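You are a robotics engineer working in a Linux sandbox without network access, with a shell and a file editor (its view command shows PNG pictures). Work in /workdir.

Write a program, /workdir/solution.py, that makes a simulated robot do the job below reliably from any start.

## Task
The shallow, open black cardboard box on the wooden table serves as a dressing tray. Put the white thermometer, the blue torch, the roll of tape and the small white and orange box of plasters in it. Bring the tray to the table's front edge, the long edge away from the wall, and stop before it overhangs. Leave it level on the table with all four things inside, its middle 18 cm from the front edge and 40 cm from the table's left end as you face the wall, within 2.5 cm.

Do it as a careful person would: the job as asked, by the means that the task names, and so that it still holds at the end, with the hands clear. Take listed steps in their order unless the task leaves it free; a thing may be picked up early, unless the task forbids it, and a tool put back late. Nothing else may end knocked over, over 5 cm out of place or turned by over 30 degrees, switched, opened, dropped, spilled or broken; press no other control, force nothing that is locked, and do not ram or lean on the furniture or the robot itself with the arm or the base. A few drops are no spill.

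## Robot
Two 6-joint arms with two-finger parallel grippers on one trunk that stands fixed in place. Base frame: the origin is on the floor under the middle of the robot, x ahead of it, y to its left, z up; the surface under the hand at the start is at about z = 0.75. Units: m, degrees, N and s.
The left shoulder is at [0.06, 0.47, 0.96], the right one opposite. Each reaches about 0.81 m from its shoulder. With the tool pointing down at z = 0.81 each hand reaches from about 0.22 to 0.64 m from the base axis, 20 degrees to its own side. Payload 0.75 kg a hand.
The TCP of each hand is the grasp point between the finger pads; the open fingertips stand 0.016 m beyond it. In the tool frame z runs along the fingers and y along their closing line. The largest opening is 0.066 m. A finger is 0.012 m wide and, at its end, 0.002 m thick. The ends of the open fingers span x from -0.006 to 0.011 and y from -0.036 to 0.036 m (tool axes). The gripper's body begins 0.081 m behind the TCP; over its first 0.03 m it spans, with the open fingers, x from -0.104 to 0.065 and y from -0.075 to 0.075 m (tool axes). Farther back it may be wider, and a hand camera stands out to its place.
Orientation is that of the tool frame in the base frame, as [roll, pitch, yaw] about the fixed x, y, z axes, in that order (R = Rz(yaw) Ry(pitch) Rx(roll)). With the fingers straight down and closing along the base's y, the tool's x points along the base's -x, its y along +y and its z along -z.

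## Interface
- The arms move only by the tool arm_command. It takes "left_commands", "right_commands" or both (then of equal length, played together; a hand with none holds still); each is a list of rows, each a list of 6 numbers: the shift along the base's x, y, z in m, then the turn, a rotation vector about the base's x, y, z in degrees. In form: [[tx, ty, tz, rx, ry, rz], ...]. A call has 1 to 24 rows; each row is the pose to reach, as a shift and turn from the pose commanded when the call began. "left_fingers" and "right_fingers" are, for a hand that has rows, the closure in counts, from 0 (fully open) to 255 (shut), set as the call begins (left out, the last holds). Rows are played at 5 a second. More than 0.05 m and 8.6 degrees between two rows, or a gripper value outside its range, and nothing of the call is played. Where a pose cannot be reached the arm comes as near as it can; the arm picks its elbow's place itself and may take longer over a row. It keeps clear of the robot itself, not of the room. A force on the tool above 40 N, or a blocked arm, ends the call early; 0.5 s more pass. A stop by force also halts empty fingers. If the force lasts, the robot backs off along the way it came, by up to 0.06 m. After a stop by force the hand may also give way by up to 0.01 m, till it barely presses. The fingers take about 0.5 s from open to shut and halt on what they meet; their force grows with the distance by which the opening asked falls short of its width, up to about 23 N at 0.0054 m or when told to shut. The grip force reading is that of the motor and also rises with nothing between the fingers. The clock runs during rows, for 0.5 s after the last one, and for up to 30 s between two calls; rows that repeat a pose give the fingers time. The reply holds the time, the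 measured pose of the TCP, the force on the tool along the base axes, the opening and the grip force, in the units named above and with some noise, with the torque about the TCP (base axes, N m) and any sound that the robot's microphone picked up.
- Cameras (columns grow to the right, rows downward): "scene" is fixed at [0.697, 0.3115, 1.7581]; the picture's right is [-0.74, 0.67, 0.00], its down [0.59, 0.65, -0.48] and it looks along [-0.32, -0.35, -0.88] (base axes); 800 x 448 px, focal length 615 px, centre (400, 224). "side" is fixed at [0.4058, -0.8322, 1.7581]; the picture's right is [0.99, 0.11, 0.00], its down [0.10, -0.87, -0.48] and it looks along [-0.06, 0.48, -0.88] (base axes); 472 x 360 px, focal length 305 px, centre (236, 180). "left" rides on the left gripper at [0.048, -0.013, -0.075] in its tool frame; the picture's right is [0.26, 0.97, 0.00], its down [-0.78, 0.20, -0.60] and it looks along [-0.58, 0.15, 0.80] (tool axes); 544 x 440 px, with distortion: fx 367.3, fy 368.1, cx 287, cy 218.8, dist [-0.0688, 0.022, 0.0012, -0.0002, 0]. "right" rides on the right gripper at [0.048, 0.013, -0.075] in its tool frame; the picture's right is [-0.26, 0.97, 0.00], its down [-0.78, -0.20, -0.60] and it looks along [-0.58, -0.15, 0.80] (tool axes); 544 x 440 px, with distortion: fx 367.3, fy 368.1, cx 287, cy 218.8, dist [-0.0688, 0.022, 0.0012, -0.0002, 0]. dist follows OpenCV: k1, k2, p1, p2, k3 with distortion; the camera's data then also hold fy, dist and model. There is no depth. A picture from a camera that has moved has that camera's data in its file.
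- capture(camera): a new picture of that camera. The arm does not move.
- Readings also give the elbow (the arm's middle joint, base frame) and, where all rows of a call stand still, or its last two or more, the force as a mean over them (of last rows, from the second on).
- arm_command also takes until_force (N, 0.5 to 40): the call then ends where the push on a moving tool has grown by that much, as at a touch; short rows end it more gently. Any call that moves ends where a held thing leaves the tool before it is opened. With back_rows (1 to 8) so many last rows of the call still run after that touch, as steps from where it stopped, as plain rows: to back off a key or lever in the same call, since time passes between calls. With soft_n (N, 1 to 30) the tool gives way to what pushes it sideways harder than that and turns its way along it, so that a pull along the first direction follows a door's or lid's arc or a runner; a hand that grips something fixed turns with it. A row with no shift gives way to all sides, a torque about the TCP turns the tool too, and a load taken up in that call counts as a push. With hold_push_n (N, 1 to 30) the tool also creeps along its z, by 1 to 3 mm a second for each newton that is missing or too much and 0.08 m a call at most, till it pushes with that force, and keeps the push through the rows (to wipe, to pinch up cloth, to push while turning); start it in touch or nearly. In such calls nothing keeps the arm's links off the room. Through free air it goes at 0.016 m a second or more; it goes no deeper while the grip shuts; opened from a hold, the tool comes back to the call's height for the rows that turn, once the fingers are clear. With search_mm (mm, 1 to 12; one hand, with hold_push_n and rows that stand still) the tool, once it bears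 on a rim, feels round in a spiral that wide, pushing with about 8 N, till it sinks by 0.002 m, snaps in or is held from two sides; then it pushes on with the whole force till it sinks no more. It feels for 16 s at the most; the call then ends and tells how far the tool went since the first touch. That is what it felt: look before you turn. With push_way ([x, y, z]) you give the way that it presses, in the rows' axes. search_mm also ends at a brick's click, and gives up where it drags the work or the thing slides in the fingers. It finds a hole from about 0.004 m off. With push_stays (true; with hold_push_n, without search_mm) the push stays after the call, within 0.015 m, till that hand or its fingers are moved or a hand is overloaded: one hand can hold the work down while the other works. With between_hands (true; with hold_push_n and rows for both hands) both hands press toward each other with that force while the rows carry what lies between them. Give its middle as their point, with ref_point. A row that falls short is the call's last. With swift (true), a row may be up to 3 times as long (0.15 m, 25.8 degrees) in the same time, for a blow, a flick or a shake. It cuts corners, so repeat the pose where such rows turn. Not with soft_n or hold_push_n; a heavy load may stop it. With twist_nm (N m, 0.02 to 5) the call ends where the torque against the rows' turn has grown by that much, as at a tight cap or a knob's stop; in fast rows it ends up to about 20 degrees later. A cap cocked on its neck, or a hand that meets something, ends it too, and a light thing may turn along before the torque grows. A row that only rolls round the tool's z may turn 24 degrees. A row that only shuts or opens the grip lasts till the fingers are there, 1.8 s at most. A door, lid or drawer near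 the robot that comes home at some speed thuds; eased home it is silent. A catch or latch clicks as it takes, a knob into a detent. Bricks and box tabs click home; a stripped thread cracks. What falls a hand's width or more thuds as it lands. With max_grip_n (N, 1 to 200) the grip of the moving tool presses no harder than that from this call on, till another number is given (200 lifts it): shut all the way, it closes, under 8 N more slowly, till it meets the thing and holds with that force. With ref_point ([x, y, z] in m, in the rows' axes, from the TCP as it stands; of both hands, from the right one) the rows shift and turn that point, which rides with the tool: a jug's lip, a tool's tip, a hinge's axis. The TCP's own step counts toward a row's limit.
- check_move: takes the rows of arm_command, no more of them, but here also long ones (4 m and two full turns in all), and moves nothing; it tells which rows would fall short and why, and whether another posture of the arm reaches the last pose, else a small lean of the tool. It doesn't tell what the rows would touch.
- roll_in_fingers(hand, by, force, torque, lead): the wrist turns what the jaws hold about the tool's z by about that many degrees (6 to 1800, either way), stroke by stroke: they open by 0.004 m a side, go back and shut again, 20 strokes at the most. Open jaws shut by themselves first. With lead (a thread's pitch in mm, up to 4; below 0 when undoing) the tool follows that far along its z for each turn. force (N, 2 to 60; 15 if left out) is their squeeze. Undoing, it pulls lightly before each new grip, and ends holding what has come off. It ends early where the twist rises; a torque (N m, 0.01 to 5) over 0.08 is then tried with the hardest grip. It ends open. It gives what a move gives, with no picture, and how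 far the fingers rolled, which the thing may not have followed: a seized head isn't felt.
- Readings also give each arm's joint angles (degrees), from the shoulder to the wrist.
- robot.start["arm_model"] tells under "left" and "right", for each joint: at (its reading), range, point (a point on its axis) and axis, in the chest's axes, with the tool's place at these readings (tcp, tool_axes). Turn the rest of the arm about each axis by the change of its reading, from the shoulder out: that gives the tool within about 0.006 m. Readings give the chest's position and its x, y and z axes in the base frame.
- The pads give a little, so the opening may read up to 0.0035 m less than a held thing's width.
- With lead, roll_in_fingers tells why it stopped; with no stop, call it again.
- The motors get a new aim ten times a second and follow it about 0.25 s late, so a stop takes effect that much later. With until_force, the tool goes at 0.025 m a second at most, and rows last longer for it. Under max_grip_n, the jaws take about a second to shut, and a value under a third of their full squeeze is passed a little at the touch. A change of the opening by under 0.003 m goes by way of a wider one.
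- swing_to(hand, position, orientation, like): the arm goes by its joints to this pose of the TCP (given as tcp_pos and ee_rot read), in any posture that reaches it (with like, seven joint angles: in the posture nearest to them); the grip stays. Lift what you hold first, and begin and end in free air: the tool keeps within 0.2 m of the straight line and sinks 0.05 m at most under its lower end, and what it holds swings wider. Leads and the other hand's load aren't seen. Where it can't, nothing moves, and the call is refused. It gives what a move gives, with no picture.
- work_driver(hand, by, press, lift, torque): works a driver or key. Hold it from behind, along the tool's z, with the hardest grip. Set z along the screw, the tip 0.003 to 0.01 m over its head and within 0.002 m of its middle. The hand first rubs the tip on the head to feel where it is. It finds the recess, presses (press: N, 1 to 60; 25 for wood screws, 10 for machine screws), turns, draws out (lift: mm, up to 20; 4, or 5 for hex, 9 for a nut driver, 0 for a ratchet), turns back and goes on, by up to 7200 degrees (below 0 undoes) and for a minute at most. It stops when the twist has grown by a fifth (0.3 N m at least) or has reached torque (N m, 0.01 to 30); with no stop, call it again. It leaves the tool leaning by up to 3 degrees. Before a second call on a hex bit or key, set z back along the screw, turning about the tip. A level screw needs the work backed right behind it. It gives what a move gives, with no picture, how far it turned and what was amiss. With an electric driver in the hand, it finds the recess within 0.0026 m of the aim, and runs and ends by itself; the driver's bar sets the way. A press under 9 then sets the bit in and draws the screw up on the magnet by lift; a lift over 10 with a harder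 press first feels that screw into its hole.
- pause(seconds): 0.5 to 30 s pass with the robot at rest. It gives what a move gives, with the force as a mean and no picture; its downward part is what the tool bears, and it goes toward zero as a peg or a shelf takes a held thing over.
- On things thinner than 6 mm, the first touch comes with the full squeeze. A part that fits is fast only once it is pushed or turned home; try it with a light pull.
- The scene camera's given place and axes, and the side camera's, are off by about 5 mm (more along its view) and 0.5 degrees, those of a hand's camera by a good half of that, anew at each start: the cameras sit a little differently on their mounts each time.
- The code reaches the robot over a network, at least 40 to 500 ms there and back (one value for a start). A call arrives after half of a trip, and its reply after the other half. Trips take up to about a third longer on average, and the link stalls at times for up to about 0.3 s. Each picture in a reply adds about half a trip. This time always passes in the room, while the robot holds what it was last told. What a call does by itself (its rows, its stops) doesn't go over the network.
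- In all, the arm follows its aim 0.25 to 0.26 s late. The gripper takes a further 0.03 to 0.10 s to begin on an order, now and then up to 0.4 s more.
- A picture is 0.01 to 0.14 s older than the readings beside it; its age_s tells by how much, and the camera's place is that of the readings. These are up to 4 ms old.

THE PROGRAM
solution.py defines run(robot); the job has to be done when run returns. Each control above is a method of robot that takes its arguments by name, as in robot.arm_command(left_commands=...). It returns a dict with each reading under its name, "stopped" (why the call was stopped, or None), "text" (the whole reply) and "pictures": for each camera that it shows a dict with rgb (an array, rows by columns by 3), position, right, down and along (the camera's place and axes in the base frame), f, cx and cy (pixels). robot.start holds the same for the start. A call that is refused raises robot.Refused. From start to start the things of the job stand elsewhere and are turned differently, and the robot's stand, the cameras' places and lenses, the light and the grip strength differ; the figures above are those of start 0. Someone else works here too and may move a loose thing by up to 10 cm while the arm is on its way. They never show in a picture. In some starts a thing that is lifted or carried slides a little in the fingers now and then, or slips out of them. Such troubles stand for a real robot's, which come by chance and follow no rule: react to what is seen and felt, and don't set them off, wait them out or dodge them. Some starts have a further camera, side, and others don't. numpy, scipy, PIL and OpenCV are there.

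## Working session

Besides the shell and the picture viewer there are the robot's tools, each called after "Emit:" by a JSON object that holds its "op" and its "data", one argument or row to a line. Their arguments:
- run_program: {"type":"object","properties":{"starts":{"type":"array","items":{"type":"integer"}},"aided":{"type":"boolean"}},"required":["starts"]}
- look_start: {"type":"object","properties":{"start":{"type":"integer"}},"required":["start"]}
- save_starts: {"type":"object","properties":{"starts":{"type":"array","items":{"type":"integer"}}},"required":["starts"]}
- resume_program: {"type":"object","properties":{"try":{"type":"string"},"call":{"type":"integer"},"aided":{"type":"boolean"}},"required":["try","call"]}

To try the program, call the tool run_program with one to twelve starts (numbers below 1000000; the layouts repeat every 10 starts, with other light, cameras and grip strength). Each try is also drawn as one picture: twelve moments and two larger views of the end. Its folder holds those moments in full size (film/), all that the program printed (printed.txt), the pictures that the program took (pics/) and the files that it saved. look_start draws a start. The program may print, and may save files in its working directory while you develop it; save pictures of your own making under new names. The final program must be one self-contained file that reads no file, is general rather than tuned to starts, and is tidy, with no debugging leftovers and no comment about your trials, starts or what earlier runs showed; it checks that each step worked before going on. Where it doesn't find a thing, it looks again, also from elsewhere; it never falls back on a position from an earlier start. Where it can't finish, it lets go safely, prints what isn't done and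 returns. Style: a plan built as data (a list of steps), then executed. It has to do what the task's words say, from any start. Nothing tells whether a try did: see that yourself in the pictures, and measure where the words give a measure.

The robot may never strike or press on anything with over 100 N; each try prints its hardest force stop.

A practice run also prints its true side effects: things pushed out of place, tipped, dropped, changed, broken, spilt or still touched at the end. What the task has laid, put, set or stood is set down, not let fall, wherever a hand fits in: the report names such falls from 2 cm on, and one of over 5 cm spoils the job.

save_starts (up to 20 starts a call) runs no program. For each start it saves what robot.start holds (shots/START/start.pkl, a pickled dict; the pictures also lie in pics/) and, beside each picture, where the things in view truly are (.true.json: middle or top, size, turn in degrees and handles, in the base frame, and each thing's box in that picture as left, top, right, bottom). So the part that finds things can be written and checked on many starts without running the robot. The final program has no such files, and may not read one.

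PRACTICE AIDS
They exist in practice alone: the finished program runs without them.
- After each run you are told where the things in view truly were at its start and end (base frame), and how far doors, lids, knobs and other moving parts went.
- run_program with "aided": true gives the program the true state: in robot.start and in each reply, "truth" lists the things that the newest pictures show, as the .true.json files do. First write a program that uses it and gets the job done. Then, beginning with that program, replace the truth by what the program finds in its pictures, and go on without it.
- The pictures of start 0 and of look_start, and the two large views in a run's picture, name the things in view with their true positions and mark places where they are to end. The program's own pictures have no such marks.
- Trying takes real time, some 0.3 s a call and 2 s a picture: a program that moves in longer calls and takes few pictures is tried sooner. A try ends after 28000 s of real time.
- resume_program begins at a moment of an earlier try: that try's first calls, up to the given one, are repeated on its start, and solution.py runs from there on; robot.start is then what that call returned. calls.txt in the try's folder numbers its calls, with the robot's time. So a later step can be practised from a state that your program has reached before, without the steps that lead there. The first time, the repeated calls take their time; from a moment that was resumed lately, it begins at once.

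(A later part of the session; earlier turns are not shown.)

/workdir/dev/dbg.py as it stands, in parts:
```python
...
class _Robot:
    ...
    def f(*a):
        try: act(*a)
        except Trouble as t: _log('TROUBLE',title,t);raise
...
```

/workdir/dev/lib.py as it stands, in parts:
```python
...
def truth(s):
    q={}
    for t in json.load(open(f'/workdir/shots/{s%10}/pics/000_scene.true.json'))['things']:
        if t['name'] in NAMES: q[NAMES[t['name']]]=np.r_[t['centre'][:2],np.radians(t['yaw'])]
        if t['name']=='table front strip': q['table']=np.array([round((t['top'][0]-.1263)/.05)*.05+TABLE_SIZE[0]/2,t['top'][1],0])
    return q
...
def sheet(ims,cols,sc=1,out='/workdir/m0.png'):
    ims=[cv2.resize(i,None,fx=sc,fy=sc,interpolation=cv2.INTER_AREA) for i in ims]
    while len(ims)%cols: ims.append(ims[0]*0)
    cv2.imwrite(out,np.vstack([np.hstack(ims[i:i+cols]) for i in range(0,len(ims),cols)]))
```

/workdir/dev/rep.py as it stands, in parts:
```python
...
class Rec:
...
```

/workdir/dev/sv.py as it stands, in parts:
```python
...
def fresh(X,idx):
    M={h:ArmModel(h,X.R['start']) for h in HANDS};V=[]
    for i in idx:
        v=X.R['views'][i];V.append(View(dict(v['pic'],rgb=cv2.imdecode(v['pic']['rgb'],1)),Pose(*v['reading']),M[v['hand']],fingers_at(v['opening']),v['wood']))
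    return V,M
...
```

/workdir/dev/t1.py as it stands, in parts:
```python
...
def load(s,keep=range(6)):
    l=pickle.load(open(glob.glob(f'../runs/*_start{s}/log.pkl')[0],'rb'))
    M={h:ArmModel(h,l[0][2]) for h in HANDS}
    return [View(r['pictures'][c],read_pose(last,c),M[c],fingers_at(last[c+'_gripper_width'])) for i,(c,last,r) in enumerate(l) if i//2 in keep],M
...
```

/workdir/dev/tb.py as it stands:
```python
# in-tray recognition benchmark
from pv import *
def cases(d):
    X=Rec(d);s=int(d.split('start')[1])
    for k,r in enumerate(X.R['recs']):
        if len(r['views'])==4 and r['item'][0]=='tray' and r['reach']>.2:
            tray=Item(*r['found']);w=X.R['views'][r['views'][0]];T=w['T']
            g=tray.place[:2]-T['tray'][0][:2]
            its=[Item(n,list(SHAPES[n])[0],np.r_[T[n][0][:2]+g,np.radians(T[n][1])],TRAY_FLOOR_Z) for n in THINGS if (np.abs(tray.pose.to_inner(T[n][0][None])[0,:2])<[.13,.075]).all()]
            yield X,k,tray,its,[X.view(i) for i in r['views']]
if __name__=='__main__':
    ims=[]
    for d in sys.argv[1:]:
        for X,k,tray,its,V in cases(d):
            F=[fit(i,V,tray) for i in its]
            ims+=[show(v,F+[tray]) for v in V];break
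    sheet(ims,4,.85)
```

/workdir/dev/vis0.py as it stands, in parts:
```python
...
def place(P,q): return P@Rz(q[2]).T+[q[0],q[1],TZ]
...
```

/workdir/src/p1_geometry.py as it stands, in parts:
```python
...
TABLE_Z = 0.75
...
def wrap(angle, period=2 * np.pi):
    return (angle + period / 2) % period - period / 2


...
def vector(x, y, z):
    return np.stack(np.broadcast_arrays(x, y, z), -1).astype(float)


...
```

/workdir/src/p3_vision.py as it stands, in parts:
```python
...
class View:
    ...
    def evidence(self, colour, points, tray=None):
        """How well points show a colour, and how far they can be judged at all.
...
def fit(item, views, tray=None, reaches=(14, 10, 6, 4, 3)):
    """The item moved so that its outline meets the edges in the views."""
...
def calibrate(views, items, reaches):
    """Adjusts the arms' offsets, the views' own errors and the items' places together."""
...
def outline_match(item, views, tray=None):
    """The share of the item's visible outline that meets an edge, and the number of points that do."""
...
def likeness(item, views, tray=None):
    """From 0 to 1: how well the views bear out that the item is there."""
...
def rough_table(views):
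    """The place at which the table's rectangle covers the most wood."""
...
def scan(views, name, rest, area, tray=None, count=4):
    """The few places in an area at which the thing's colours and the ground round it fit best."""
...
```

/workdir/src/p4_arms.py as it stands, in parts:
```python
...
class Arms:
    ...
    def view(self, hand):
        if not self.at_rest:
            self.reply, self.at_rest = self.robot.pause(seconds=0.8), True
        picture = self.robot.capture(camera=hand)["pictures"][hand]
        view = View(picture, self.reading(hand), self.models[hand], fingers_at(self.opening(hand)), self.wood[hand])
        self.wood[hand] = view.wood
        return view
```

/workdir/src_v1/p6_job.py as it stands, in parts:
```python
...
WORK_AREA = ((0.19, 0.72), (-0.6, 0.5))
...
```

```bash
cd /workdir && cat src/p6_job.py src/p7_plan.py; cat dev/dbg.py dev/ed.py
```

```text
# ---------------------------------------------------------------- the job

THINGS = ("thermometer", "torch", "tape", "plasters")
WORK_AREA = ((0.19, 0.72), (-0.6, 0.5))
SURVEY = ((0.34, 0.18, 1.06, 75, 0), (0.27, 0.19, 1.10, 0, -15), (0.27, 0.27, 1.06, -35, 5),
          (0.33, 0.38, 1.06, -90, -5), (0.44, 0.27, 1.03, -135, -10))
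SURE, LIKELY = 0.6, 0.4
GOOD_PLAN, SAFE_PLAN = 2.5, 9.0


def other(hand):
    return HANDS[1 - HANDS.index(hand)]


def area_round(point, reach):
    return [(max(value - reach, low), min(value + reach, high)) for value, (low, high) in zip(point, WORK_AREA)]


class Job:
    """What is known of the table, and the acts that the plan is made of."""

    def __init__(self, robot):
        self.arms = Arms(robot)
        self.rng = np.random.default_rng(1)
        self.table = self.tray = self.held = None
        self.items = {}
        self.tray_miss = np.inf
        self.finished = False

    # -------- what is known

    @property
    def goal(self):
        return self.table.pose.to_outer(vector(GOAL_FROM_FRONT - TABLE_SIZE[0] / 2, TABLE_SIZE[1] / 2 - GOAL_FROM_LEFT, 0))[0]

    def is_loaded(self, name):
        return name in self.items and self.items[name].in_tray

    def table_solids(self, but=None):
        things = [solid_of(item) for item in self.items.values() if item.name != but]
        return [solid_of(self.tray), STAND_SOLID, *things]

    def tray_solids(self, but=None):
        return [tray_walls(self.tray), *(solid_of(item, 0.009)
                                         for item in self.items.values()
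                                         if item.name != but and (item.in_tray or item.shape.high[2] > 0.06))]

    def tray_zone(self, name, hand):
        """Each hand fills its own end of the tray first, which leaves the middle free for what follows."""
        def preference(points):
            return -4 * SIDE[hand] * (points[:, 1] - self.tray.place[1]) + 0.3

        return Zone(self.tray.pose.shifted((TRAY_FLOOR_Z - TABLE_Z) * UP), (0.11, 0.055), self.tray_solids(name), preference)

    def relay_zone(self, name, hand):
        """The part of the table before the tray, where the other hand can take a thing over."""
        taker = self.arms.models[other(hand)]
        front = max(self.table.place[0] - TABLE_SIZE[0] / 2, STAND[0][1]) + 0.07

        def preference(points):
            return np.maximum(np.linalg.norm((points - taker.shoulder)[:, :2], axis=1) - 0.52, 0) / 0.02

        solids = [replace(solid, margin=0.03) for solid in self.table_solids(name)]
        return Zone(Pose(vector(front + 0.07, 0, TABLE_Z), np.eye(3)), (0.07, 0.2), solids, preference)

    def move_tray_to(self, tray):
        """Takes note of a new place of the tray; what lies in it goes along."""
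        change = wrap(tray.place[2] - self.tray.place[2], np.pi)
        tray.place[2] = self.tray.place[2] + change
        for item in self.items.values():
            if item.in_tray:
                item.place = np.r_[(tray.pose @ self.tray.pose.inverse() @ item.pose).p[:2], item.place[2] + change]
        self.tray = tray

    # -------- looking

    def sweep(self):
        """Pictures of the whole table from both hands."""
        views = []
        for x, y, z, heading, tilt in SURVEY:
            headings = {hand: SIDE[hand] * np.radians(heading) for hand in HANDS}
            self.arms.move({hand: tool_pose([x, SIDE[hand] * y - 0.02, z], angle, np.radians(tilt) * toward(angle))
                            for hand, angle in headings.items()})
            views += [self.arms.view(hand) for hand in HANDS]
        return views

    def survey(self):
        """Finds the table, the tray and the things, and the errors of the arms' readings."""
        for model in self.arms.models.values():
            model.offsets[:] = 0
        views = self.sweep()
        table, tray = rough_table(views), scan(views, "tray", "level", WORK_AREA, count=1)[0]
        calibrate(views, [table, tray], (40, 30, 20, 12, 8, 5, 3))
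        if min(outline_match(table, views)[0], likeness(tray, views)) < SURE:
            raise Trouble("the table and the tray do not show clearly")
        matches = [search(views, name, WORK_AREA) for name in THINGS]
        calibrate(views, [table, tray, *(item for item, merit in matches if merit > SURE)], (5, 3, 3))
        self.table, self.tray = table, tray
        self.items = {item.name: item for item, merit in matches if merit > LIKELY}

    def stand_by(self, hand):
        """Takes a hand out of the other's way, to where its camera watches the tray."""
        p = vector(np.clip(self.tray.place[0] - 0.14, 0.26, 0.4), SIDE[hand] * max(SIDE[hand] * self.tray.place[1] + 0.27, 0.3), 1.08)
        heading = np.arctan2(*(self.tray.place[:2] - p[:2])[::-1])
        pose = tool_pose(p, heading, 0.12 * toward(heading))
        if self.arms.miss(hand, pose) > 0.025:
            self.arms.rise(hand)
            self.arms.move({hand: pose})

    def look_at(self, item, hand, distance=0.15, heading=None):
        solids = self.tray_solids(item.name) if item.in_tray else self.table_solids(item.name)[item.name == "tray":]
        self.stand_by(other(hand))
        self.arms.rise(hand)
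        if self.arms.opening(hand) < WIDEST - 0.004:
            self.arms.set_fingers(hand, WIDEST)
        self.arms.move({hand: plan_look(self.arms.models[hand], item, solids, distance, heading)[1]})
        return self.arms.view(hand)

    def recognise(self, item, views, reach):
        """The thing as the views show it, at its known place or else within reach of it, and its likeness."""
        tray = self.tray if item.in_tray else None
        found = fit(item, views, tray)
        merit = likeness(found, views, tray)
        if merit < SURE and reach:
            found, merit = max((found, merit), search(views, item.name, area_round(item.place, reach), tray), key=lambda m: m[1])
        found.place[2] = item.place[2] + wrap(found.place[2] - item.place[2], found.shape.period)
        return found, merit

    def check_tray(self, views):
        """Notes it if the tray has been moved, and tells whether it has."""
        found, merit = self.recognise(self.tray, views, 0.14)
        if merit < LIKELY:
            return False
        moved = apart(found, self.tray) > 0.008
        if moved:
            self.move_tray_to(found)
        return moved

    def find(self, name):
        """Looks for a thing from more and more places: round where it was last, in the tray, and all over the table."""
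        last = self.items.pop(name, None)
        views = []
        for target in (last, self.tray, None):
            if target is None and (views or last):
                views += self.sweep()
            elif target is not None:
                for hand in sorted(HANDS, key=lambda hand: -SIDE[hand] * target.place[1]):
                    views += [self.look_at(target, hand, 0.24), self.arms.view(other(hand))]
            if not views:
                continue
            self.check_tray(views)
            area = area_round(last.place, 0.22) if target is last and last else WORK_AREA
            item, merit = max(search(views, name, area), search(views, name, area_round(self.tray.place, 0.13), self.tray),
                              key=lambda match: match[1])
            if merit > (LIKELY if target is None else SURE):
                self.items[name] = item
                return
        raise Trouble(f"the {name} is nowhere to be seen")

    # -------- loading

    def choose_transfer(self, item):
        """The best way into the tray; failing a good one, to where the other hand has one."""
        if (item.name, item.rest) not in GRIPS:
            raise Trouble(f"the {item.name} lies so that the fingers cannot span it")

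        def plan(hand, zone, item=item):
            return plan_transfer(self.arms.models[hand], item, self.table_solids(item.name), zone(item.name, hand), self.rng)

        hands = [hand for hand in HANDS if np.hypot(*(item.pose.p - self.arms.models[hand].shoulder)[:2]) < 0.7]
        options = [(transfer.cost, transfer, self.tray_zone) for transfer in (plan(hand, self.tray_zone) for hand in hands)]
        if hands and min(cost for cost, _, _ in options) > GOOD_PLAN:
            for hand in hands:
                first = plan(hand, self.relay_zone)
                second = plan(other(hand), self.tray_zone, landed(item, first.landing, TABLE_Z))
                options.append((first.cost + second.cost + 1.5, first, self.relay_zone))
        cost, transfer, zone = min(options, key=lambda option: option[0], default=(np.inf, None, None))
        if cost > SAFE_PLAN:
            raise Trouble(f"there is no safe way to take the {item.name} to the tray")
        return transfer, zone

    def load(self, name):
        """Puts a thing in the tray, by way of the other hand if need be."""
        for _ in range(4):
            if name not in self.items:
                self.find(name)
            if self.is_loaded(name):
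                return
            transfer, zone = self.choose_transfer(self.items[name])
            if self.aim(name, transfer):
                self.take(name, transfer)
                self.set_down(name, transfer, zone)
                self.check_landing(name, transfer.hand)
        if not self.is_loaded(name):
            raise Trouble(f"the {name} keeps getting away")

    def aim(self, name, transfer):
        """Brings the open fingers over a thing, looking twice on the way; False if it is not where it was."""
        arms, hand, known = self.arms, transfer.hand, self.items[name]
        view = self.look_at(known, hand, heading=heading_and_lean(known.pose @ transfer.hold)[0])
        tray_moved = self.check_tray([view, arms.view(other(hand))])
        item, merit = self.recognise(known, [view], 0.14)
        if merit < LIKELY:
            self.find(name)
            return False
        self.items[name] = item
        if tray_moved or apart(item, known) > 0.012:
            return False
        take = item.pose @ transfer.hold
        arms.set_fingers(hand, transfer.openings[0])
        arms.move({hand: arms.models[hand].within_reach(take.shifted(max(CLEAR_Z + 0.02 - take.p[2], 0.05) * UP))})
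        arms.settle(hand, take.shifted((item.shape.high[2] + 0.034 - transfer.hold.p[2]) * UP), 0.015, 0.005)
        views = [arms.view(hand)]
        near = self.recognise(item, views, 0)[0]
        if outline_match(near, views)[0] < 0.3 or apart(near, item) > 0.012:
            arms.rise(hand)
            return False
        near.place = (near.place + item.place) / 2
        self.items[name] = near
        return True

    def take(self, name, transfer):
        arms, hand, item = self.arms, transfer.hand, self.items[name]
        take = item.pose @ transfer.hold
        if arms.lower(hand, take.shifted(-0.002 * UP)) > 0.008:
            raise Trouble(f"the fingers met something on their way down to the {name}")
        arms.set_fingers(hand, 0.0)
        self.held = item, replace(transfer, hold=item.pose.inverse() @ arms.pose(hand))
        self.check_hold()
        arms.rise(hand, CLEAR_Z + transfer.hold.p[2] + 0.005)
        self.check_hold()

    def check_hold(self):
        item, transfer = self.held
        if abs(self.arms.opening(transfer.hand) - GRIPS[item.name, item.rest].width) > 0.009:
            raise Trouble(f"the {item.name} is not between the fingers")

    def set_down(self, name, transfer, zone):
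        arms, hand, (item, holding) = self.arms, transfer.hand, self.held
        for _ in range(3):
            leave, floor = transfer.landing @ holding.hold, zone(name, hand).pose.p[2]
            lowest = min(transfer.landing.to_outer(item.shape.corners)[:, 2].min(), leave.p[2] - 0.02)
            arms.move({hand: arms.models[hand].within_reach(leave.shifted((CLEAR_Z + 0.005 - lowest) * UP))}, 0.02)
            if not self.check_tray([arms.view(other(hand))]):
                break
            transfer = plan_transfer(arms.models[hand], item, [], zone(name, hand), self.rng, transfer)
            if transfer.cost > SAFE_PLAN:
                raise Trouble(f"the tray has gone out of reach of the {name}")
        arms.settle(hand, leave.shifted((RIM_Z + 0.012 - lowest) * UP), 0.015, 0.004)
        if arms.lower(hand, leave) > 0.022:
            raise Trouble(f"the {name} met something on its way down")
        self.check_hold()
        self.release(transfer.openings[1], floor)

    def release(self, opening, floor):
        item, transfer = self.held
        self.items[item.name] = landed(item, self.arms.pose(transfer.hand) @ transfer.hold.inverse(), floor)
        self.arms.set_fingers(transfer.hand, opening)
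        self.held = None
        self.arms.rise(transfer.hand, pace=0.01)

    def check_landing(self, name, hand):
        expected = self.items[name]
        views = []
        for looker in (hand, other(hand)):
            views.append(self.look_at(expected, looker, heading=heading_and_lean(self.arms.pose(looker))[0]))
            item, merit = self.recognise(expected, views, 0.1)
            if merit > (0.25 if apart(item, expected) < 0.02 else LIKELY):
                self.items[name] = item
                return
        self.find(name)

    def let_go(self):
        """After a trouble: sets back what is still held, opens the fingers and lifts the hands."""
        arms = self.arms
        if self.held:
            item, transfer = self.held
            hand = transfer.hand
            if arms.opening(hand) > 0.008:
                back = item.pose @ transfer.hold
                if np.linalg.norm((arms.pose(hand).p - back.p)[:2]) > 0.015:
                    height = CLEAR_Z + transfer.hold.p[2] + 0.005
                    arms.rise(hand, height)
                    arms.move({hand: arms.models[hand].within_reach(back.shifted((height - back.p[2]) * UP))}, 0.02)
                arms.lower(hand, back)
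            self.release(transfer.openings[0], TABLE_Z)
        for hand in HANDS:
            if arms.opening(hand) < 0.008:
                arms.set_fingers(hand, PINCH_OPENING)
            arms.rise(hand)

    # -------- bringing the tray

    def measure_tray(self):
        """Looks at the tray from both sides, and notes how far it is from its place."""
        views = []
        for hand in HANDS:
            views += [self.look_at(self.tray, hand, 0.26), self.arms.view(other(hand))]
        tray, merit = self.recognise(self.tray, views, 0.25)
        if merit < LIKELY:
            raise Trouble("the tray does not show clearly")
        self.move_tray_to(tray)
        self.tray_miss = np.linalg.norm(self.goal - tray.pose.p)

    def bring_tray(self):
        """Slides the tray to its place by a pinch on one wall, and measures where it got to."""
        arms = self.arms
        if np.isinf(self.tray_miss):
            self.measure_tray()
        if self.tray_miss < GOAL_TOLERANCE / 3:
            return
        self.tray_miss = np.inf
        solids = [solid_of(item) for item in self.items.values()]
        cost, hand, pinch, way = min((plan_pull(model, self.tray, self.goal - self.tray.pose.p, solids, self.rng)
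                                      for model in arms.models.values()), key=lambda plan: plan[0])
        if cost > SAFE_PLAN:
            raise Trouble("no hand can get hold of the tray")
        self.stand_by(other(hand))
        arms.set_fingers(hand, PINCH_OPENING)
        arms.move({hand: arms.models[hand].within_reach(pinch.shifted(0.09 * UP))})
        arms.settle(hand, pinch.shifted(0.042 * UP), 0.015, 0.004)
        if self.check_tray([arms.view(other(hand))]):
            raise Trouble("the tray has been moved")
        if arms.lower(hand, pinch) > 0.008:
            raise Trouble("the fingers met something on their way down to the tray's wall")
        arms.set_fingers(hand, 0.0)
        pinch = pinch.shifted((arms.pose(hand).p[2] - pinch.p[2]) * UP)
        for part in [*np.linspace(0, 1, int(np.linalg.norm(way) / 0.02) + 2)[1:], 1]:
            arms.move({hand: pinch.shifted(part * way)}, 0.005)
        self.move_tray_to(replace(self.tray, place=self.tray.place + way))
        arms.set_fingers(hand, PINCH_OPENING)
        arms.rise(hand, pace=0.01)
        self.measure_tray()

    def withdraw(self):
        for hand in HANDS:
            self.stand_by(hand)
        self.finished = True


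def apart(one, another):
    """The farthest that any part of a thing lies from its place in another finding of it."""
    if one.rest != another.rest:
        return np.inf
    swing = abs(wrap(one.place[2] - another.place[2], one.shape.period)) * one.shape.high[0]
    return np.linalg.norm(one.place[:2] - another.place[:2]) + swing


def landed(item, pose, floor):
    return replace(item, place=np.r_[pose.p[:2], np.arctan2(pose.axes[1, 0], pose.axes[0, 0])], floor=floor)


# ---------------------------------------------------------------- the plan

@dataclass(eq=False)
class Step:
    """An act and the test that it has worked. Steps of one stage may be done in any order."""
    stage: int
    title: str
    act: Callable
    done: Callable
    arguments: tuple = ()
    tries: int = 4


PLAN = [
    Step(1, "survey the table", Job.survey, lambda job: job.table is not None),
    *(Step(2, f"put the {name} in the tray", Job.load, Job.is_loaded, (name,)) for name in THINGS),
    Step(3, "bring the tray to its place", Job.bring_tray, lambda job: job.tray_miss < GOAL_TOLERANCE / 2, tries=6),
    Step(4, "take the hands away", Job.withdraw, lambda job: job.finished),
]


def attempt(title, act, *arguments):
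    try:
        act(*arguments)
        return True
    except Trouble as trouble:
        print(f"{title}: {trouble}")
        return False


def run(robot):
    job = Job(robot)
    tried = dict.fromkeys(PLAN, 0)
    while pending := [step for step in PLAN if not step.done(job, *step.arguments)]:
        step = min(pending, key=lambda step: (step.stage, tried[step]))
        if tried[step] == step.tries:
            print("Not done:", "; ".join(step.title for step in pending))
            return
        tried[step] += 1
        if not attempt(step.title, step.act, job, *step.arguments):
            any(attempt("let go", job.let_go) for _ in range(3))
    print("Done: all four things are in the tray, and the tray is at its place.")


import pickle, sys, time, functools
np.set_printoptions(precision=1,suppress=True,linewidth=200)
_F=open('log.txt','w');_R={'views':[],'recs':[],'events':[]};_S={}
_N={'digital thermometer':'thermometer','pocket torch':'torch','plaster tape roll':'tape','box of fabric plasters':'plasters','black shoe box':'tray'}
def _log(*a):
    print('%6.1f'%_S['arms'].reply['t'],'#%d'%_S.get('calls',0),*a,file=_F,flush=True)
def _fmt(it): return '%s/%s%s(%.0f,%.0f,%.0f)'%(it.name[:5],it.rest[:4],'*' if it.in_tray else '',it.place[0]*1e3,it.place[1]*1e3,np.degrees(wrap(it.place[2])))
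def _truth(r):
    t=r.get('truth')
    if isinstance(t,dict): t=t.get('things')
    for x in t or []:
        if x['name'] in _N and 'centre' in x: _S.setdefault('T',{})[_N[x['name']]]=(np.array(x['centre']),x.get('yaw',0),_S['arms'].reply['t'],x.get('tilt',0))
def _tr(n):
    if n not in _S.get('T',{}): return ''
    c,y,t,tl=_S['T'][n];return 'true(%.0f,%.0f,%.0f,%.0f,t%.0f%s)'%(*(c*1e3),y,tl,'' if t==_S['arms'].reply['t'] else ' old')
class _Robot:
    def __init__(s,r): s.r=r;s.start=r.start;s.Refused=r.Refused
    def arm_command(s,**k):
        r=s.r.arm_command(**k);_S['calls']=_S.get('calls',0)+1
        _R['events'].append((k,{a:b for a,b in r.items() if a not in('pictures','text','truth')}))
        if r['stopped']: _log('STOPPED',r['stopped'])
        if 'sound' in r['text'] or 'heard' in r['text']: _log('SOUND',[l for l in r['text'].split('\n') if 'sound' in l or 'heard' in l])
        return r
    def pause(s,**k):
        _S['calls']=_S.get('calls',0)+1;return s.r.pause(**k)
    def capture(s,**k):
        r=s.r.capture(**k);_S['calls']=_S.get('calls',0)+1;_truth(r);_S['pic']=r['pictures'][k['camera']];return r
def _wrap(cls,name,after):
    f=getattr(cls,name) if cls else globals()[name]
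    def g(*a,**k):
        r=f(*a,**k);after(r,*a,**k);return r
    setattr(cls,name,g) if cls else globals().__setitem__(name,g)
def _enter(name):
    f=getattr(Job,name)
    def g(job,*a,**k):
        _S['job']=job;_log('>',name,*[x for x in a if isinstance(x,str)]);return f(job,*a,**k)
    setattr(Job,name,g)
def _view(v,arms,hand):
    pic=dict(_S['pic']);pic['rgb']=cv2.imencode('.png',pic['rgb'])[1];v.index=len(_R['views'])
    _R['views'].append(dict(hand=hand,pic=pic,reading=(arms.reading(hand).p,arms.reading(hand).axes),opening=arms.opening(hand),offsets=arms.models[hand].offsets.copy(),wood=v.wood,t=arms.reply['t'],T=dict(_S.get('T',{})),held=_S.get('job') and _S['job'].held and _S['job'].held[0].name))
_pack=lambda it:(it.name,it.rest,it.place.copy(),it.floor)
def _rec(r,job,item,views,reach):
    _R['recs'].append(dict(item=_pack(item),views=[v.index for v in views],reach=reach,found=_pack(r[0]),merit=r[1],tray=_pack(job.tray)))
    _log('   rec%d'%(len(_R['recs'])-1),[v.index for v in views][-4:],_fmt(item),'->',_fmt(r[0]),'%.2f'%r[1],_tr(item.name))
def _held(r,job,views):
    if job.held:
        it,t=job.held;e=job.arms.pose(t.hand)@t.hold.inverse();_log('   held expected',e.to_outer((it.shape.high[2]/2*UP)[None])[0]*1e3,'%.0f'%np.degrees(np.arctan2(e.axes[1,0],e.axes[0,0])),_tr(it.name))
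_wrap(Job,'check_tray',_held)
def _search(r,views,name,area,tray=None): _log('     search',len(views),_fmt(r[0]),'%.2f'%r[1])
def _lower(r,arms,hand,goal):
    p=arms.pose(hand);_log('   lower left %.1f'%(r*1e3),'err',(p.p-goal.p)*1e3,'%.1f'%np.degrees(np.linalg.norm(turn_vector(p.axes@goal.axes.T))),'F',np.round(arms.reply[hand+'_wrist_force']))
def _move(r,arms,goals,*a,**k):
    for h,g in goals.items():
        p=arms.pose(h);print('            mv',h[0],(g.p*1e3).round(),'err',(p.p-g.p)*1e3,'%.1f'%np.degrees(np.linalg.norm(turn_vector(p.axes@g.axes.T))),'F',np.round(arms.reply[h+'_wrist_force']),'w%.1f'%(arms.opening(h)*1e3),np.round(arms.reply[h+'_joint angles']),file=_F)
def _choose(r,job,item):
    t=r[0];c=t.choice;_log('   plan',t.hand,r[1].__name__,'c%.1f al%.0f h%.0f pit%.0f/%.0f gap%.0f/%.0f'%(t.cost,c[0]*1e3,c[1]*1e3,c[3]*57,c[4]*57,c[5]*1e3,c[6]*1e3),_fmt(landed(item,t.landing,0)),'tilt%.0f lift%.0f'%(57*np.hypot(*c[10:12]),c[12]*1e3))
_wrap(Arms,'__init__',lambda r,a,robot:_S.update(arms=a))
_wrap(Arms,'view',_view);_wrap(Job,'recognise',_rec);_wrap(None,'search',_search);_wrap(Arms,'lower',_lower);_wrap(Arms,'move',_move);_wrap(Job,'choose_transfer',_choose)
_wrap(Arms,'set_fingers',lambda r,a,h,o:_log('   fingers',h[0],'%.0f -> %.1f'%(o*1e3,a.opening(h)*1e3),'N',a.reply[h+'_finger_force']))
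_wrap(Job,'measure_tray',lambda r,j:_log('   tray miss %.0f'%(j.tray_miss*1e3),'goal',j.goal*1e3))
_wrap(None,'plan_pull',lambda r,*a:_log('   pull c%.1f'%r[0],r[1],r[2].p*1e3,r[3]*1e3))
for _n in 'survey find aim take set_down check_landing let_go measure_tray'.split(): _enter(_n)
for _s in PLAN: _s.act=getattr(Job,_s.act.__name__)
_attempt=attempt
def attempt(title,act,*a):
    def f(*a):
        try: act(*a)
        except Trouble as t: _log('TROUBLE',title,t);raise
    return _attempt(title,f,*a)
_run=run
def run(robot):
    _R['start']={k:v for k,v in robot.start.items() if k not in('pictures','truth')}
    try: _run(_Robot(robot))
    finally: pickle.dump(_R,open('rec.pkl','wb'))
def sub(f,a,b):
    f='/workdir/src/'+f if not f.startswith('/') else f
    s=open(f).read();assert s.count(a)==1,(f,a,s.count(a));open(f,'w').write(s.replace(a,b))
def between(f,a,b,new):
    f='/workdir/src/'+f
    s=open(f).read();assert s.count(a)==1,(a,s.count(a));i=s.index(a);j=s.index(b,i+len(a)) if b else len(s);open(f,'w').write(s[:i]+new+s[j:])
P1,P2,P3,P4,P5,P6,P7='p1_geometry.py p2_shapes.py p3_vision.py p4_arms.py p5_planner.py p6_job.py p7_plan.py'.split()
```

```bash
cd /workdir/dev && ls && cat lib.py sv.py tb2.py rep.py; ls ../runs; nproc
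```

```text
base0.py
cal1.py
dbg.py
ed.py
fing.py
kin.py
lib.py
plat.py
pv.py
q.py
q2.py
reach.py
rep.py
sv.py
t1.py
t2.py
t3.py
t4.py
t5.py
tb.py
tb2.py
vis0.py
x1.py
import glob,pickle,json,sys,time
import numpy as np,cv2
cv2.setNumThreads(1)
exec(compile(''.join(open(f).read() for f in sorted(glob.glob('/workdir/src/p*.py'))),'sol','exec'),globals())
np.set_printoptions(precision=1,suppress=True,linewidth=170)
NAMES={'digital thermometer':'thermometer','pocket torch':'torch','plaster tape roll':'tape','box of fabric plasters':'plasters','black shoe box':'tray'}
def truth(s):
    q={}
    for t in json.load(open(f'/workdir/shots/{s%10}/pics/000_scene.true.json'))['things']:
        if t['name'] in NAMES: q[NAMES[t['name']]]=np.r_[t['centre'][:2],np.radians(t['yaw'])]
        if t['name']=='table front strip': q['table']=np.array([round((t['top'][0]-.1263)/.05)*.05+TABLE_SIZE[0]/2,t['top'][1],0])
    return q
def show(v,items,tray=None):
    im=(255*(np.clip(v.rgb-4,0,255)[:,:,::-1]/255.)**.6).astype(np.uint8).copy()
    for it in items:
        if it is None: continue
        sh=it.shape;eye=it.pose.to_inner(v.camera.p[None])[0];s=sh.edge-eye
        P=it.pose.to_outer(sh.edge[(dot(sh.faces,s).prod(0)<0)|sh.bright_edge])
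        for u in v.project(P): cv2.circle(im,tuple(np.round(u).astype(int)),1,(0,0,255),-1)
    return im
def classes(v):
    c=v.colour;im=0
    for k,col in dict(wood=(0,110,110),blue=(255,0,0),pink=(200,0,255),white=(230,230,230),dark=(0,0,0)).items(): im=im+c[k][...,None]*np.array(col)
    return np.clip(im*(0.5+.5*v.clear[...,None]),0,255).astype(np.uint8)
def sheet(ims,cols,sc=1,out='/workdir/m0.png'):
    ims=[cv2.resize(i,None,fx=sc,fy=sc,interpolation=cv2.INTER_AREA) for i in ims]
    while len(ims)%cols: ims.append(ims[0]*0)
    cv2.imwrite(out,np.vstack([np.hstack(ims[i:i+cols]) for i in range(0,len(ims),cols)]))
from rep import *
def fresh(X,idx):
    M={h:ArmModel(h,X.R['start']) for h in HANDS};V=[]
    for i in idx:
        v=X.R['views'][i];V.append(View(dict(v['pic'],rgb=cv2.imdecode(v['pic']['rgb'],1)),Pose(*v['reading']),M[v['hand']],fingers_at(v['opening']),v['wood']))
    return V,M
if __name__=='__main__':
    X=Rec(sys.argv[1]);V,M=fresh(X,range(10));T=truth(int(sys.argv[1].split('start')[1]))
    table, tray = rough_table(V), scan(V, "tray", "level", WORK_AREA, count=1)[0]
    print((table.place-T['table'])*[1e3,1e3,57],(tray.place-T['tray'])*[1e3,1e3,57])
    calibrate(V, [table, tray], (40, 30, 20, 12, 8, 5, 3))
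    print((table.place-T['table'])*[1e3,1e3,57],(tray.place-T['tray'])*[1e3,1e3,57])
    print(why(table,V));print(why(tray,V));print([round(outline_match(table,[v])[0],2) for v in V],[round(outline_match(tray,[v])[0],2) for v in V])
    for m in M.values(): print(np.degrees(m.offsets[:6]),m.offsets[6:12]*1e3)
    sheet([show(v,[table,tray]) for v in V],5,.68)
from tb import *
def apart2(a,b): return apart(a,b)
res=[]
for d in sys.argv[1:]:
    for X,k,tray,its,V in cases(d):
        for it in its:
            o=''
            for sel in([0,1],[2,3],[0,1,2,3]):
                W=[V[i] for i in sel];g=fit(it,W,tray);m=likeness(g,W,tray)
                C=[fit(c,W,tray) for rest in SHAPES[it.name] for c in scan(W,it.name,rest,area_round(tray.place,.13),tray)]
                M=np.array([likeness(c,W,tray)*plausibility(c,tray) for c in C]);ok=np.array([apart(c,it)<.02 for c in C])
                o+=' | %.2f(%2.0f) s%.2f w%.2f%s'%(m,apart(g,it)*1e3,(M*ok).max(),(M*~ok).max(),'!' if (M*~ok).max()>m else ' ')
            print(d[-1],it.name[:5].ljust(5),o,flush=True)
        break
from t2 import *
class Rec:
    def __init__(s,d):
        s.d=glob.glob(f'/workdir/runs/{d}')[0];s.R=pickle.load(open(s.d+'/rec.pkl','rb'));s.c={}
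    def view(s,i):
        if i not in s.c:
            v=s.R['views'][i];m=ArmModel(v['hand'],s.R['start'])
            m.offsets=v['offsets'] if v['offsets'].any() else [w['offsets'] for w in s.R['views'] if w['hand']==v['hand']][-1]
            s.c[i]=View(dict(v['pic'],rgb=cv2.imdecode(v['pic']['rgb'],1)),Pose(*v['reading']),m,fingers_at(v['opening']),v['wood'])
        return s.c[i]
    def rec(s,k):
        r=s.R['recs'][k];it=Item(*r['found']);return it,[s.view(i) for i in r['views']],(Item(*r['tray']) if it.in_tray else None),Item(*r['item'])
if __name__=='__main__':
    ims=[]
    for a in sys.argv[1:]:
        if '_' in a: X=Rec(a);continue
        if a[0]=='v': v=X.view(int(a[1:]));ims+=[show(v,[]),classes(v)];continue
        it,V,tray,_=X.rec(int(a));print(a,why(it,V,tray))
        for v in V[-2:]: ims+=[show(v,[it]),classes(v)]
    sheet(ims,6 if len(ims)>8 else 4,.58 if len(ims)>8 else .8)
002_start0
002_start3
005_start4
006_start60
006_start61
006_start62
006_start63
006_start64
006_start65
006_start66
006_start67
006_start68
006_start69
007_start0
007_start3
008_start0
009_start1
009_start2
009_start3
009_start4
009_start5
009_start6
009_start7
009_start8
009_start9
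2
```

```bash
cd /workdir/dev && cat t2.py tb.py && cat > sv2.py <<'EOF'
from sv import *
for d in sys.argv[1:]:
    X=Rec(d);V,M=fresh(X,range(10));T=truth(int(d.split('start')[1]));t0=time.time()
    table=rough_table(V)
    calibrate(V,[table],(40,30,20,12,8))
    G=scan(V,'tray','level',WORK_AREA)
    C=[fit(g,V,None,(30,20,14,10,6,4)) for g in G];L=[likeness(c,V) for c in C]
    e=lambda it,n:np.r_[(it.place[:2]-T[n][:2])*1e3,np.degrees(wrap(it.place[2]-T[n][2],np.pi))]
    print(d,'table',e(table,'table'))
    for g,c,l in zip(G,C,L): print('   ',e(g,'tray'),e(c,'tray'),'%.2f'%l)
    tray=C[int(np.argmax(L))]
    calibrate(V,[table,tray],(20,12,8,5,3))
    print('  =>',e(table,'table'),e(tray,'tray'),'%.2f %.2f'%(outline_match(table,V)[0],likeness(tray,V)),'%.0fs'%(time.time()-t0),flush=True)
EOF
(python3 sv2.py 008_start0 009_start1 009_start2 009_start3 009_start4 > /tmp/a.txt &  python3 sv2.py 009_start5 009_start6 009_start7 009_start8 009_start9 > /tmp/b.txt; wait); cat /tmp/a.txt /tmp/b.txt
```

```text
from t1 import *
def crops(V,it,k=4,tray=None,size=.085):
    c=[]
    for v in sorted(V,key=lambda v:-v.sees(it.pose.to_outer(it.shape.edge),tray).mean()/np.linalg.norm(it.middle-v.camera.p))[:k]:
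        u=v.project(it.middle);d=np.linalg.norm(it.middle-v.camera.p);r=int(size*367/d)
        a=[cv2.resize(cv2.getRectSubPix(x,(2*r,2*r),tuple(map(float,np.clip(u,-500,1000)))),(200,200),interpolation=cv2.INTER_CUBIC) for x in (show(v,[it]),classes(v))]
        c.append(np.hstack(a))
    return (c+[c[0]*0]*k)[:k]
def why(it,V,tray=None):
    o='%s %s like %.2f outline %.2f/%d'%(it.name,it.rest,likeness(it,V,tray),*outline_match(it,V,tray))
    for colour,points,share in it.shape.probes:
        a,b=np.sum([v.evidence(colour,it.pose.to_outer(points),tray) for v in V],(0,2));o+=' %s %.2f/%.1f'%(colour,a/(b+1e-6),b/len(points))
    return o
if __name__=='__main__':
  ims=[]
  for s,n,rest,d in [(69,'torch','lying',(0,0,0)),(65,'torch','lying',(0,0,0)),(69,'plasters','standing',(0,0,0)),(69,'plasters','on edge',(-29,-501,2)),(62,'thermometer','lying',(342,-298,-68)),(64,'plasters','lying',(330,-461,46))]:
    V,M=load(s);T=truth(s)
    I={n:Item(n,list(SHAPES[n])[0],T[n].copy()) for n in T}
    calibrate(V,[I['table'],I['tray']],(40,30,20,12,8,5,3))
    it=fit(Item(n,rest,T[n]+np.array(d)*[1e-3,1e-3,np.pi/180]),V)
    print(s,why(it,V),(it.place-T[n])*[1e3,1e3,57])
    ims+=crops(V,it)
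  sheet(ims,4)
# in-tray recognition benchmark
from pv import *
def cases(d):
    X=Rec(d);s=int(d.split('start')[1])
    for k,r in enumerate(X.R['recs']):
        if len(r['views'])==4 and r['item'][0]=='tray' and r['reach']>.2:
            tray=Item(*r['found']);w=X.R['views'][r['views'][0]];T=w['T']
            g=tray.place[:2]-T['tray'][0][:2]
            its=[Item(n,list(SHAPES[n])[0],np.r_[T[n][0][:2]+g,np.radians(T[n][1])],TRAY_FLOOR_Z) for n in THINGS if (np.abs(tray.pose.to_inner(T[n][0][None])[0,:2])<[.13,.075]).all()]
            yield X,k,tray,its,[X.view(i) for i in r['views']]
if __name__=='__main__':
    ims=[]
    for d in sys.argv[1:]:
        for X,k,tray,its,V in cases(d):
            F=[fit(i,V,tray) for i in its]
            ims+=[show(v,F+[tray]) for v in V];break
    sheet(ims,4,.85)
008_start0 table [-5.2  0.3  0.3]
    [-3. -5.  0.] [-1.6 -0.4  0.4] 0.78
    [ -3.  -11.   37.5] [ -7.9 -13.   34.1] 0.12
    [-21.    7.   22.5] [-2.   0.2  0.7] 0.80
    [-21.  -23.   22.5] [-3.3  1.1  1.4] 0.82
  => [-6.8  6.7  0.3] [-1.3  2.9  0.4] 0.93 0.93 2s
009_start1 table [3.5 2.9 1.2]
    [ 4. 11.  0.] [0.2 0.8 0.9] 0.86
    [-14.   -1.    7.5] [0.  0.8 0.9] 0.85
    [-14.   23.    7.5] [0.1 0.8 0.9] 0.86
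    [ 4. 35.  0.] [0.2 0.8 0.8] 0.86
  => [7.5 7.2 1. ] [1.4 2.8 1.1] 0.87 0.92 1s
009_start2 table [-4.5 -2.4 -0.4]
    [-6. -6.  0.] [ 1.1 -1.7 -0.5] 0.91
    [-36.   -6.   22.5] [-17.8  -5.7   9.8] 0.32
    [-18. -24.  15.] [ 1.1 -1.7 -0.5] 0.91
    [-18. -48.  15.] [ 1.1 -1.7 -0.5] 0.91
  => [-5.8  1.4 -0.3] [ 1.7 -1.4 -0.3] 0.94 0.90 1s
009_start3 table [-114.5   -1.    -2.1]
    [-22.   9.   0.] [-22.    2.9  -1.2] 0.29
    [-16.   -3.   37.5] [-15.2  -4.9  38.3] 0.10
    [-22. -39.  15.] [-36.7  -7.6  10.2] 0.15
    [-34.   33.    7.5] [-24.3   7.4   0.5] 0.25
  => [-154.5    9.5    1. ] [-0.1  8.1  0.6] 0.73 0.94 2s
009_start4 table [ -0.7 -16.8   0.3]
    [-6. -6.  0.] [ 2.1 -5.8  0.5] 0.82
    [54. 48. 75.] [56.9 51.9 90. ] 0.51
    [ -6. -60.  30.] [-12.9 -19.7  10. ] 0.29
    [-18.  -30.   22.5] [ 2.1 -6.   0.5] 0.82
  => [-2.3 -0.2  0.4] [ 2.7 -3.9  0.4] 0.94 0.94 2s
009_start5 table [-2.3 -2.3 -0.4]
    [-5.  13.  -7.5] [ 1.1 -2.1 -0.6] 0.76
    [ 19.   19.  -22.5] [ 0.9 -2.2 -0.9] 0.75
    [37. 55. 75.] [57.1 52.3 89.4] 0.58
    [-23.    1.   -7.5] [ 1.1 -2.1 -0.6] 0.76
  => [-5.5  3.  -0.2] [ 1.8  0.4 -0.2] 0.94 0.90 3s
009_start6 table [-5.5 -4.3 -0.1]
    [-0.  3.  0.] [-1.6 -2.9  0.2] 0.83
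    [-18.   15.   -7.5] [-1.6 -2.9  0.2] 0.83
    [-0. 27.  0.] [-1.6 -2.9  0.2] 0.83
    [-18.   -9.   -7.5] [-1.6 -2.9  0.2] 0.83
  => [-7.6  2.2  0. ] [-1.  -1.1 -0. ] 0.93 0.87 2s
009_start7 table [-0.4  7.8  0.7]
    [-2.  6.  0.] [1.4 6.  0.3] 0.94
    [ 22.    0.  -22.5] [1.3 6.4 0.3] 0.93
    [-20.   18.   -7.5] [1.4 6.  0.3] 0.93
    [-14.  -48.   22.5] [  1.  -42.7   1.2] 0.46
  => [-2.5 10.4  0.5] [2.4 7.4 0.4] 0.94 0.93 2s
009_start8 table [4.8 6.2 1. ]
    [-1.  6.  0.] [-1.7  5.3  0.7] 0.76
    [-13.  24.   0.] [-1.7  5.3  0.7] 0.76
    [29. 66. 75.] [50.5 58.5 86.8] 0.35
    [-31.   12.    7.5] [-1.7  5.3  0.7] 0.76
  => [ 1.  11.2  0.6] [-2.   7.7  0.6] 0.88 0.92 2s
009_start9 table [-3.6 -3.8  0.1]
    [-5.  1.  0.] [-1.6 -2.2  0.2] 0.89
    [-11.   25.   -7.5] [-1.6 -2.2  0.2] 0.89
    [ -5.  -11.   37.5] [ -4.9 -13.2  37.8] 0.14
    [-17. -59.  30.] [-11.8  -7.9   5.6] 0.40
  => [-7.4 -1.7  0.1] [-1.5 -3.3  0.2] 0.88 0.95 2s
```

```bash
cd /workdir/dev && grep -n "TABLE_SIZE =" ../src_v1/p1_geometry.py; python3 sv.py 009_start3; grep -v ' mv ' ../runs/009_start3/log.txt | grep miss; python3 - <<'EOF'
from lib import *
for s in range(10): print(s,truth(s)['table'][:2]*1e3-[350,-600])
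EOF
```

```text
21:TABLE_SIZE = (0.705, 1.2)
[-106.5   -1.6   -4. ] [-28.    9.  179.1]
[-154.7    9.5    1. ] [ -0.6   8.1 179.7]
table level like 0.57 outline 0.73/190 ground 0.89/2.4 ground 0.58/1.1
tray level like 0.94 outline 0.94/364 dark 1.00/3.5 ground 0.83/2.7
[np.float64(0.71), np.float64(0.79), np.float64(0.58), np.float64(0.44), np.float64(0.52), np.float64(0.39), np.float64(0.8), np.float64(0.62), np.float64(0.5), np.float64(0.0)] [np.float64(0.0), np.float64(0.0), np.float64(0.72), np.float64(0.79), np.float64(0.84), np.float64(0.85), np.float64(0.88), np.float64(0.9), np.float64(0.82), np.float64(0.74)]
[-0.6  0.  -0.   4.7 -1.5 -0.8] [-1.7  2.7 -0.9  0.7  0.7  0.3]
[-0.2 -0.  -0.1  1.2  1.3  1.7] [ 1.7 -2.7  0.   3.3 -0.1  0.1]
 400.9 #286    tray miss 148 goal [372.6 -41.7 750. ]
 452.9 #323    tray miss 4 goal [372.6 -41.7 750. ]
0 [250. 400.]
1 [150. 450.]
2 [250. 350.]
3 [200. 350.]
4 [250. 350.]
5 [200. 350.]
6 [200. 450.]
7 [200. 350.]
8 [150. 400.]
9 [200. 300.]
```

View /workdir/m0.png

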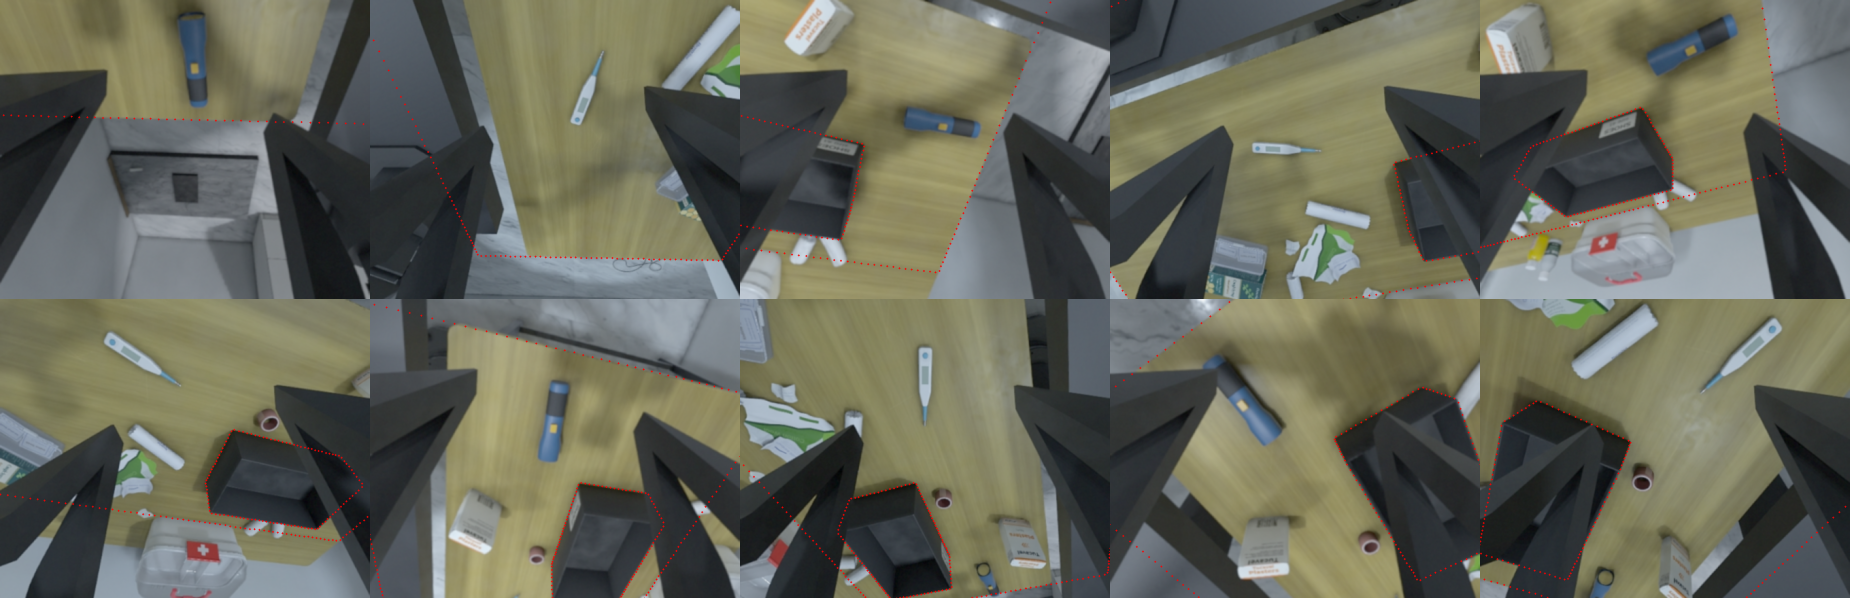

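```bash
cd /workdir/dev && cat t1.py | head -30; cat > rt.py <<'EOF'
from sv import *
ims=[]
def surveys():
    for d in ['008_start0']+['009_start%d'%i for i in range(1,10)]:
        yield d,fresh(Rec(d),range(10))[0],truth(int(d.split('start')[1]))
    for s in range(60,70):
        yield str(s),load(s)[0],truth(s)
if __name__=='__main__':
  for d,V,T in surveys():
    cell=.01;grid = vector(np.arange(-0.1, 1.3, cell)[:, None], np.arange(-1.1, 0.9, cell), TABLE_Z)
    wood, weight = np.sum([view.evidence("wood", grid) for view in V], 0)
    im=np.stack([(weight-wood)/(weight+.3),wood/(weight+.3),wood*0],-1)*255
    im=cv2.resize(im.astype(np.uint8),None,fx=2,fy=2)
    x,y,_=T['table'];f=lambda x,y:(int((y+1.1)*200),int((x+.1)*200))
    cv2.rectangle(im,f(x-.35,y-.6),f(x+.35,y+.6),(0,0,255));ims.append(im[::-1,::-1])
  sheet(ims,5,.9)
EOF
python3 rt.py
```

```text
from lib import *
def load(s,keep=range(6)):
    l=pickle.load(open(glob.glob(f'../runs/*_start{s}/log.pkl')[0],'rb'))
    M={h:ArmModel(h,l[0][2]) for h in HANDS}
    return [View(r['pictures'][c],read_pose(last,c),M[c],fingers_at(last[c+'_gripper_width'])) for i,(c,last,r) in enumerate(l) if i//2 in keep],M
if __name__=='__main__':
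  for s in map(int,sys.argv[1:]):
    t0=time.time();V,M=load(s);T=truth(s)
    table=rough_table(V)
    tray=scan(V,'tray','level',((.25,.7),(-.4,.35)),count=1)[0]
    err=lambda it:np.r_[(it.place-T[it.name])[:2]*1e3,np.degrees(wrap(it.place[2]-T[it.name][2],it.shape.period))]
    print(s,'init',err(table),err(tray),end=' ')
    calibrate(V,[table,tray],(40,30,20,12,8,5,3))
    print('cal',err(table),err(tray),'match %.2f %.2f'%(outline_match(table,V)[0],likeness(tray,V)),'t %.1f'%(time.time()-t0))
    I=[]
    for n in('thermometer','torch','tape','plasters'):
        c=[fit(g,V) for rest in SHAPES[n] for g in scan(V,n,rest,((.17,.65),(-.55,.48)))]
        m=np.array([likeness(i,V) for i in c]);ok=np.array([np.abs(err(i)[:2]).max()<15 and abs(err(i)[2])<10 and i.rest==list(SHAPES[n])[0] for i in c])
        it=c[m.argmax()];I.append(it);j=(m*~ok).argmax();print('   ',n[:5],'%.2f@%d'%((m*ok).max(),(m*ok).argmax()),'vs %.2f'%m[j],c[j].rest,err(c[j]).round(),end='')
    calibrate(V,[table,tray]+I,(5,3,3))
    print('\n   ',*[err(i) for i in [table,tray]+I],'t %.1f'%(time.time()-t0))
  sheet([show(v,[table,tray]+I) for v in V[0::2]+V[1::2]]+[classes(v) for v in V[0::2]+V[1::2]],6,.58)
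```

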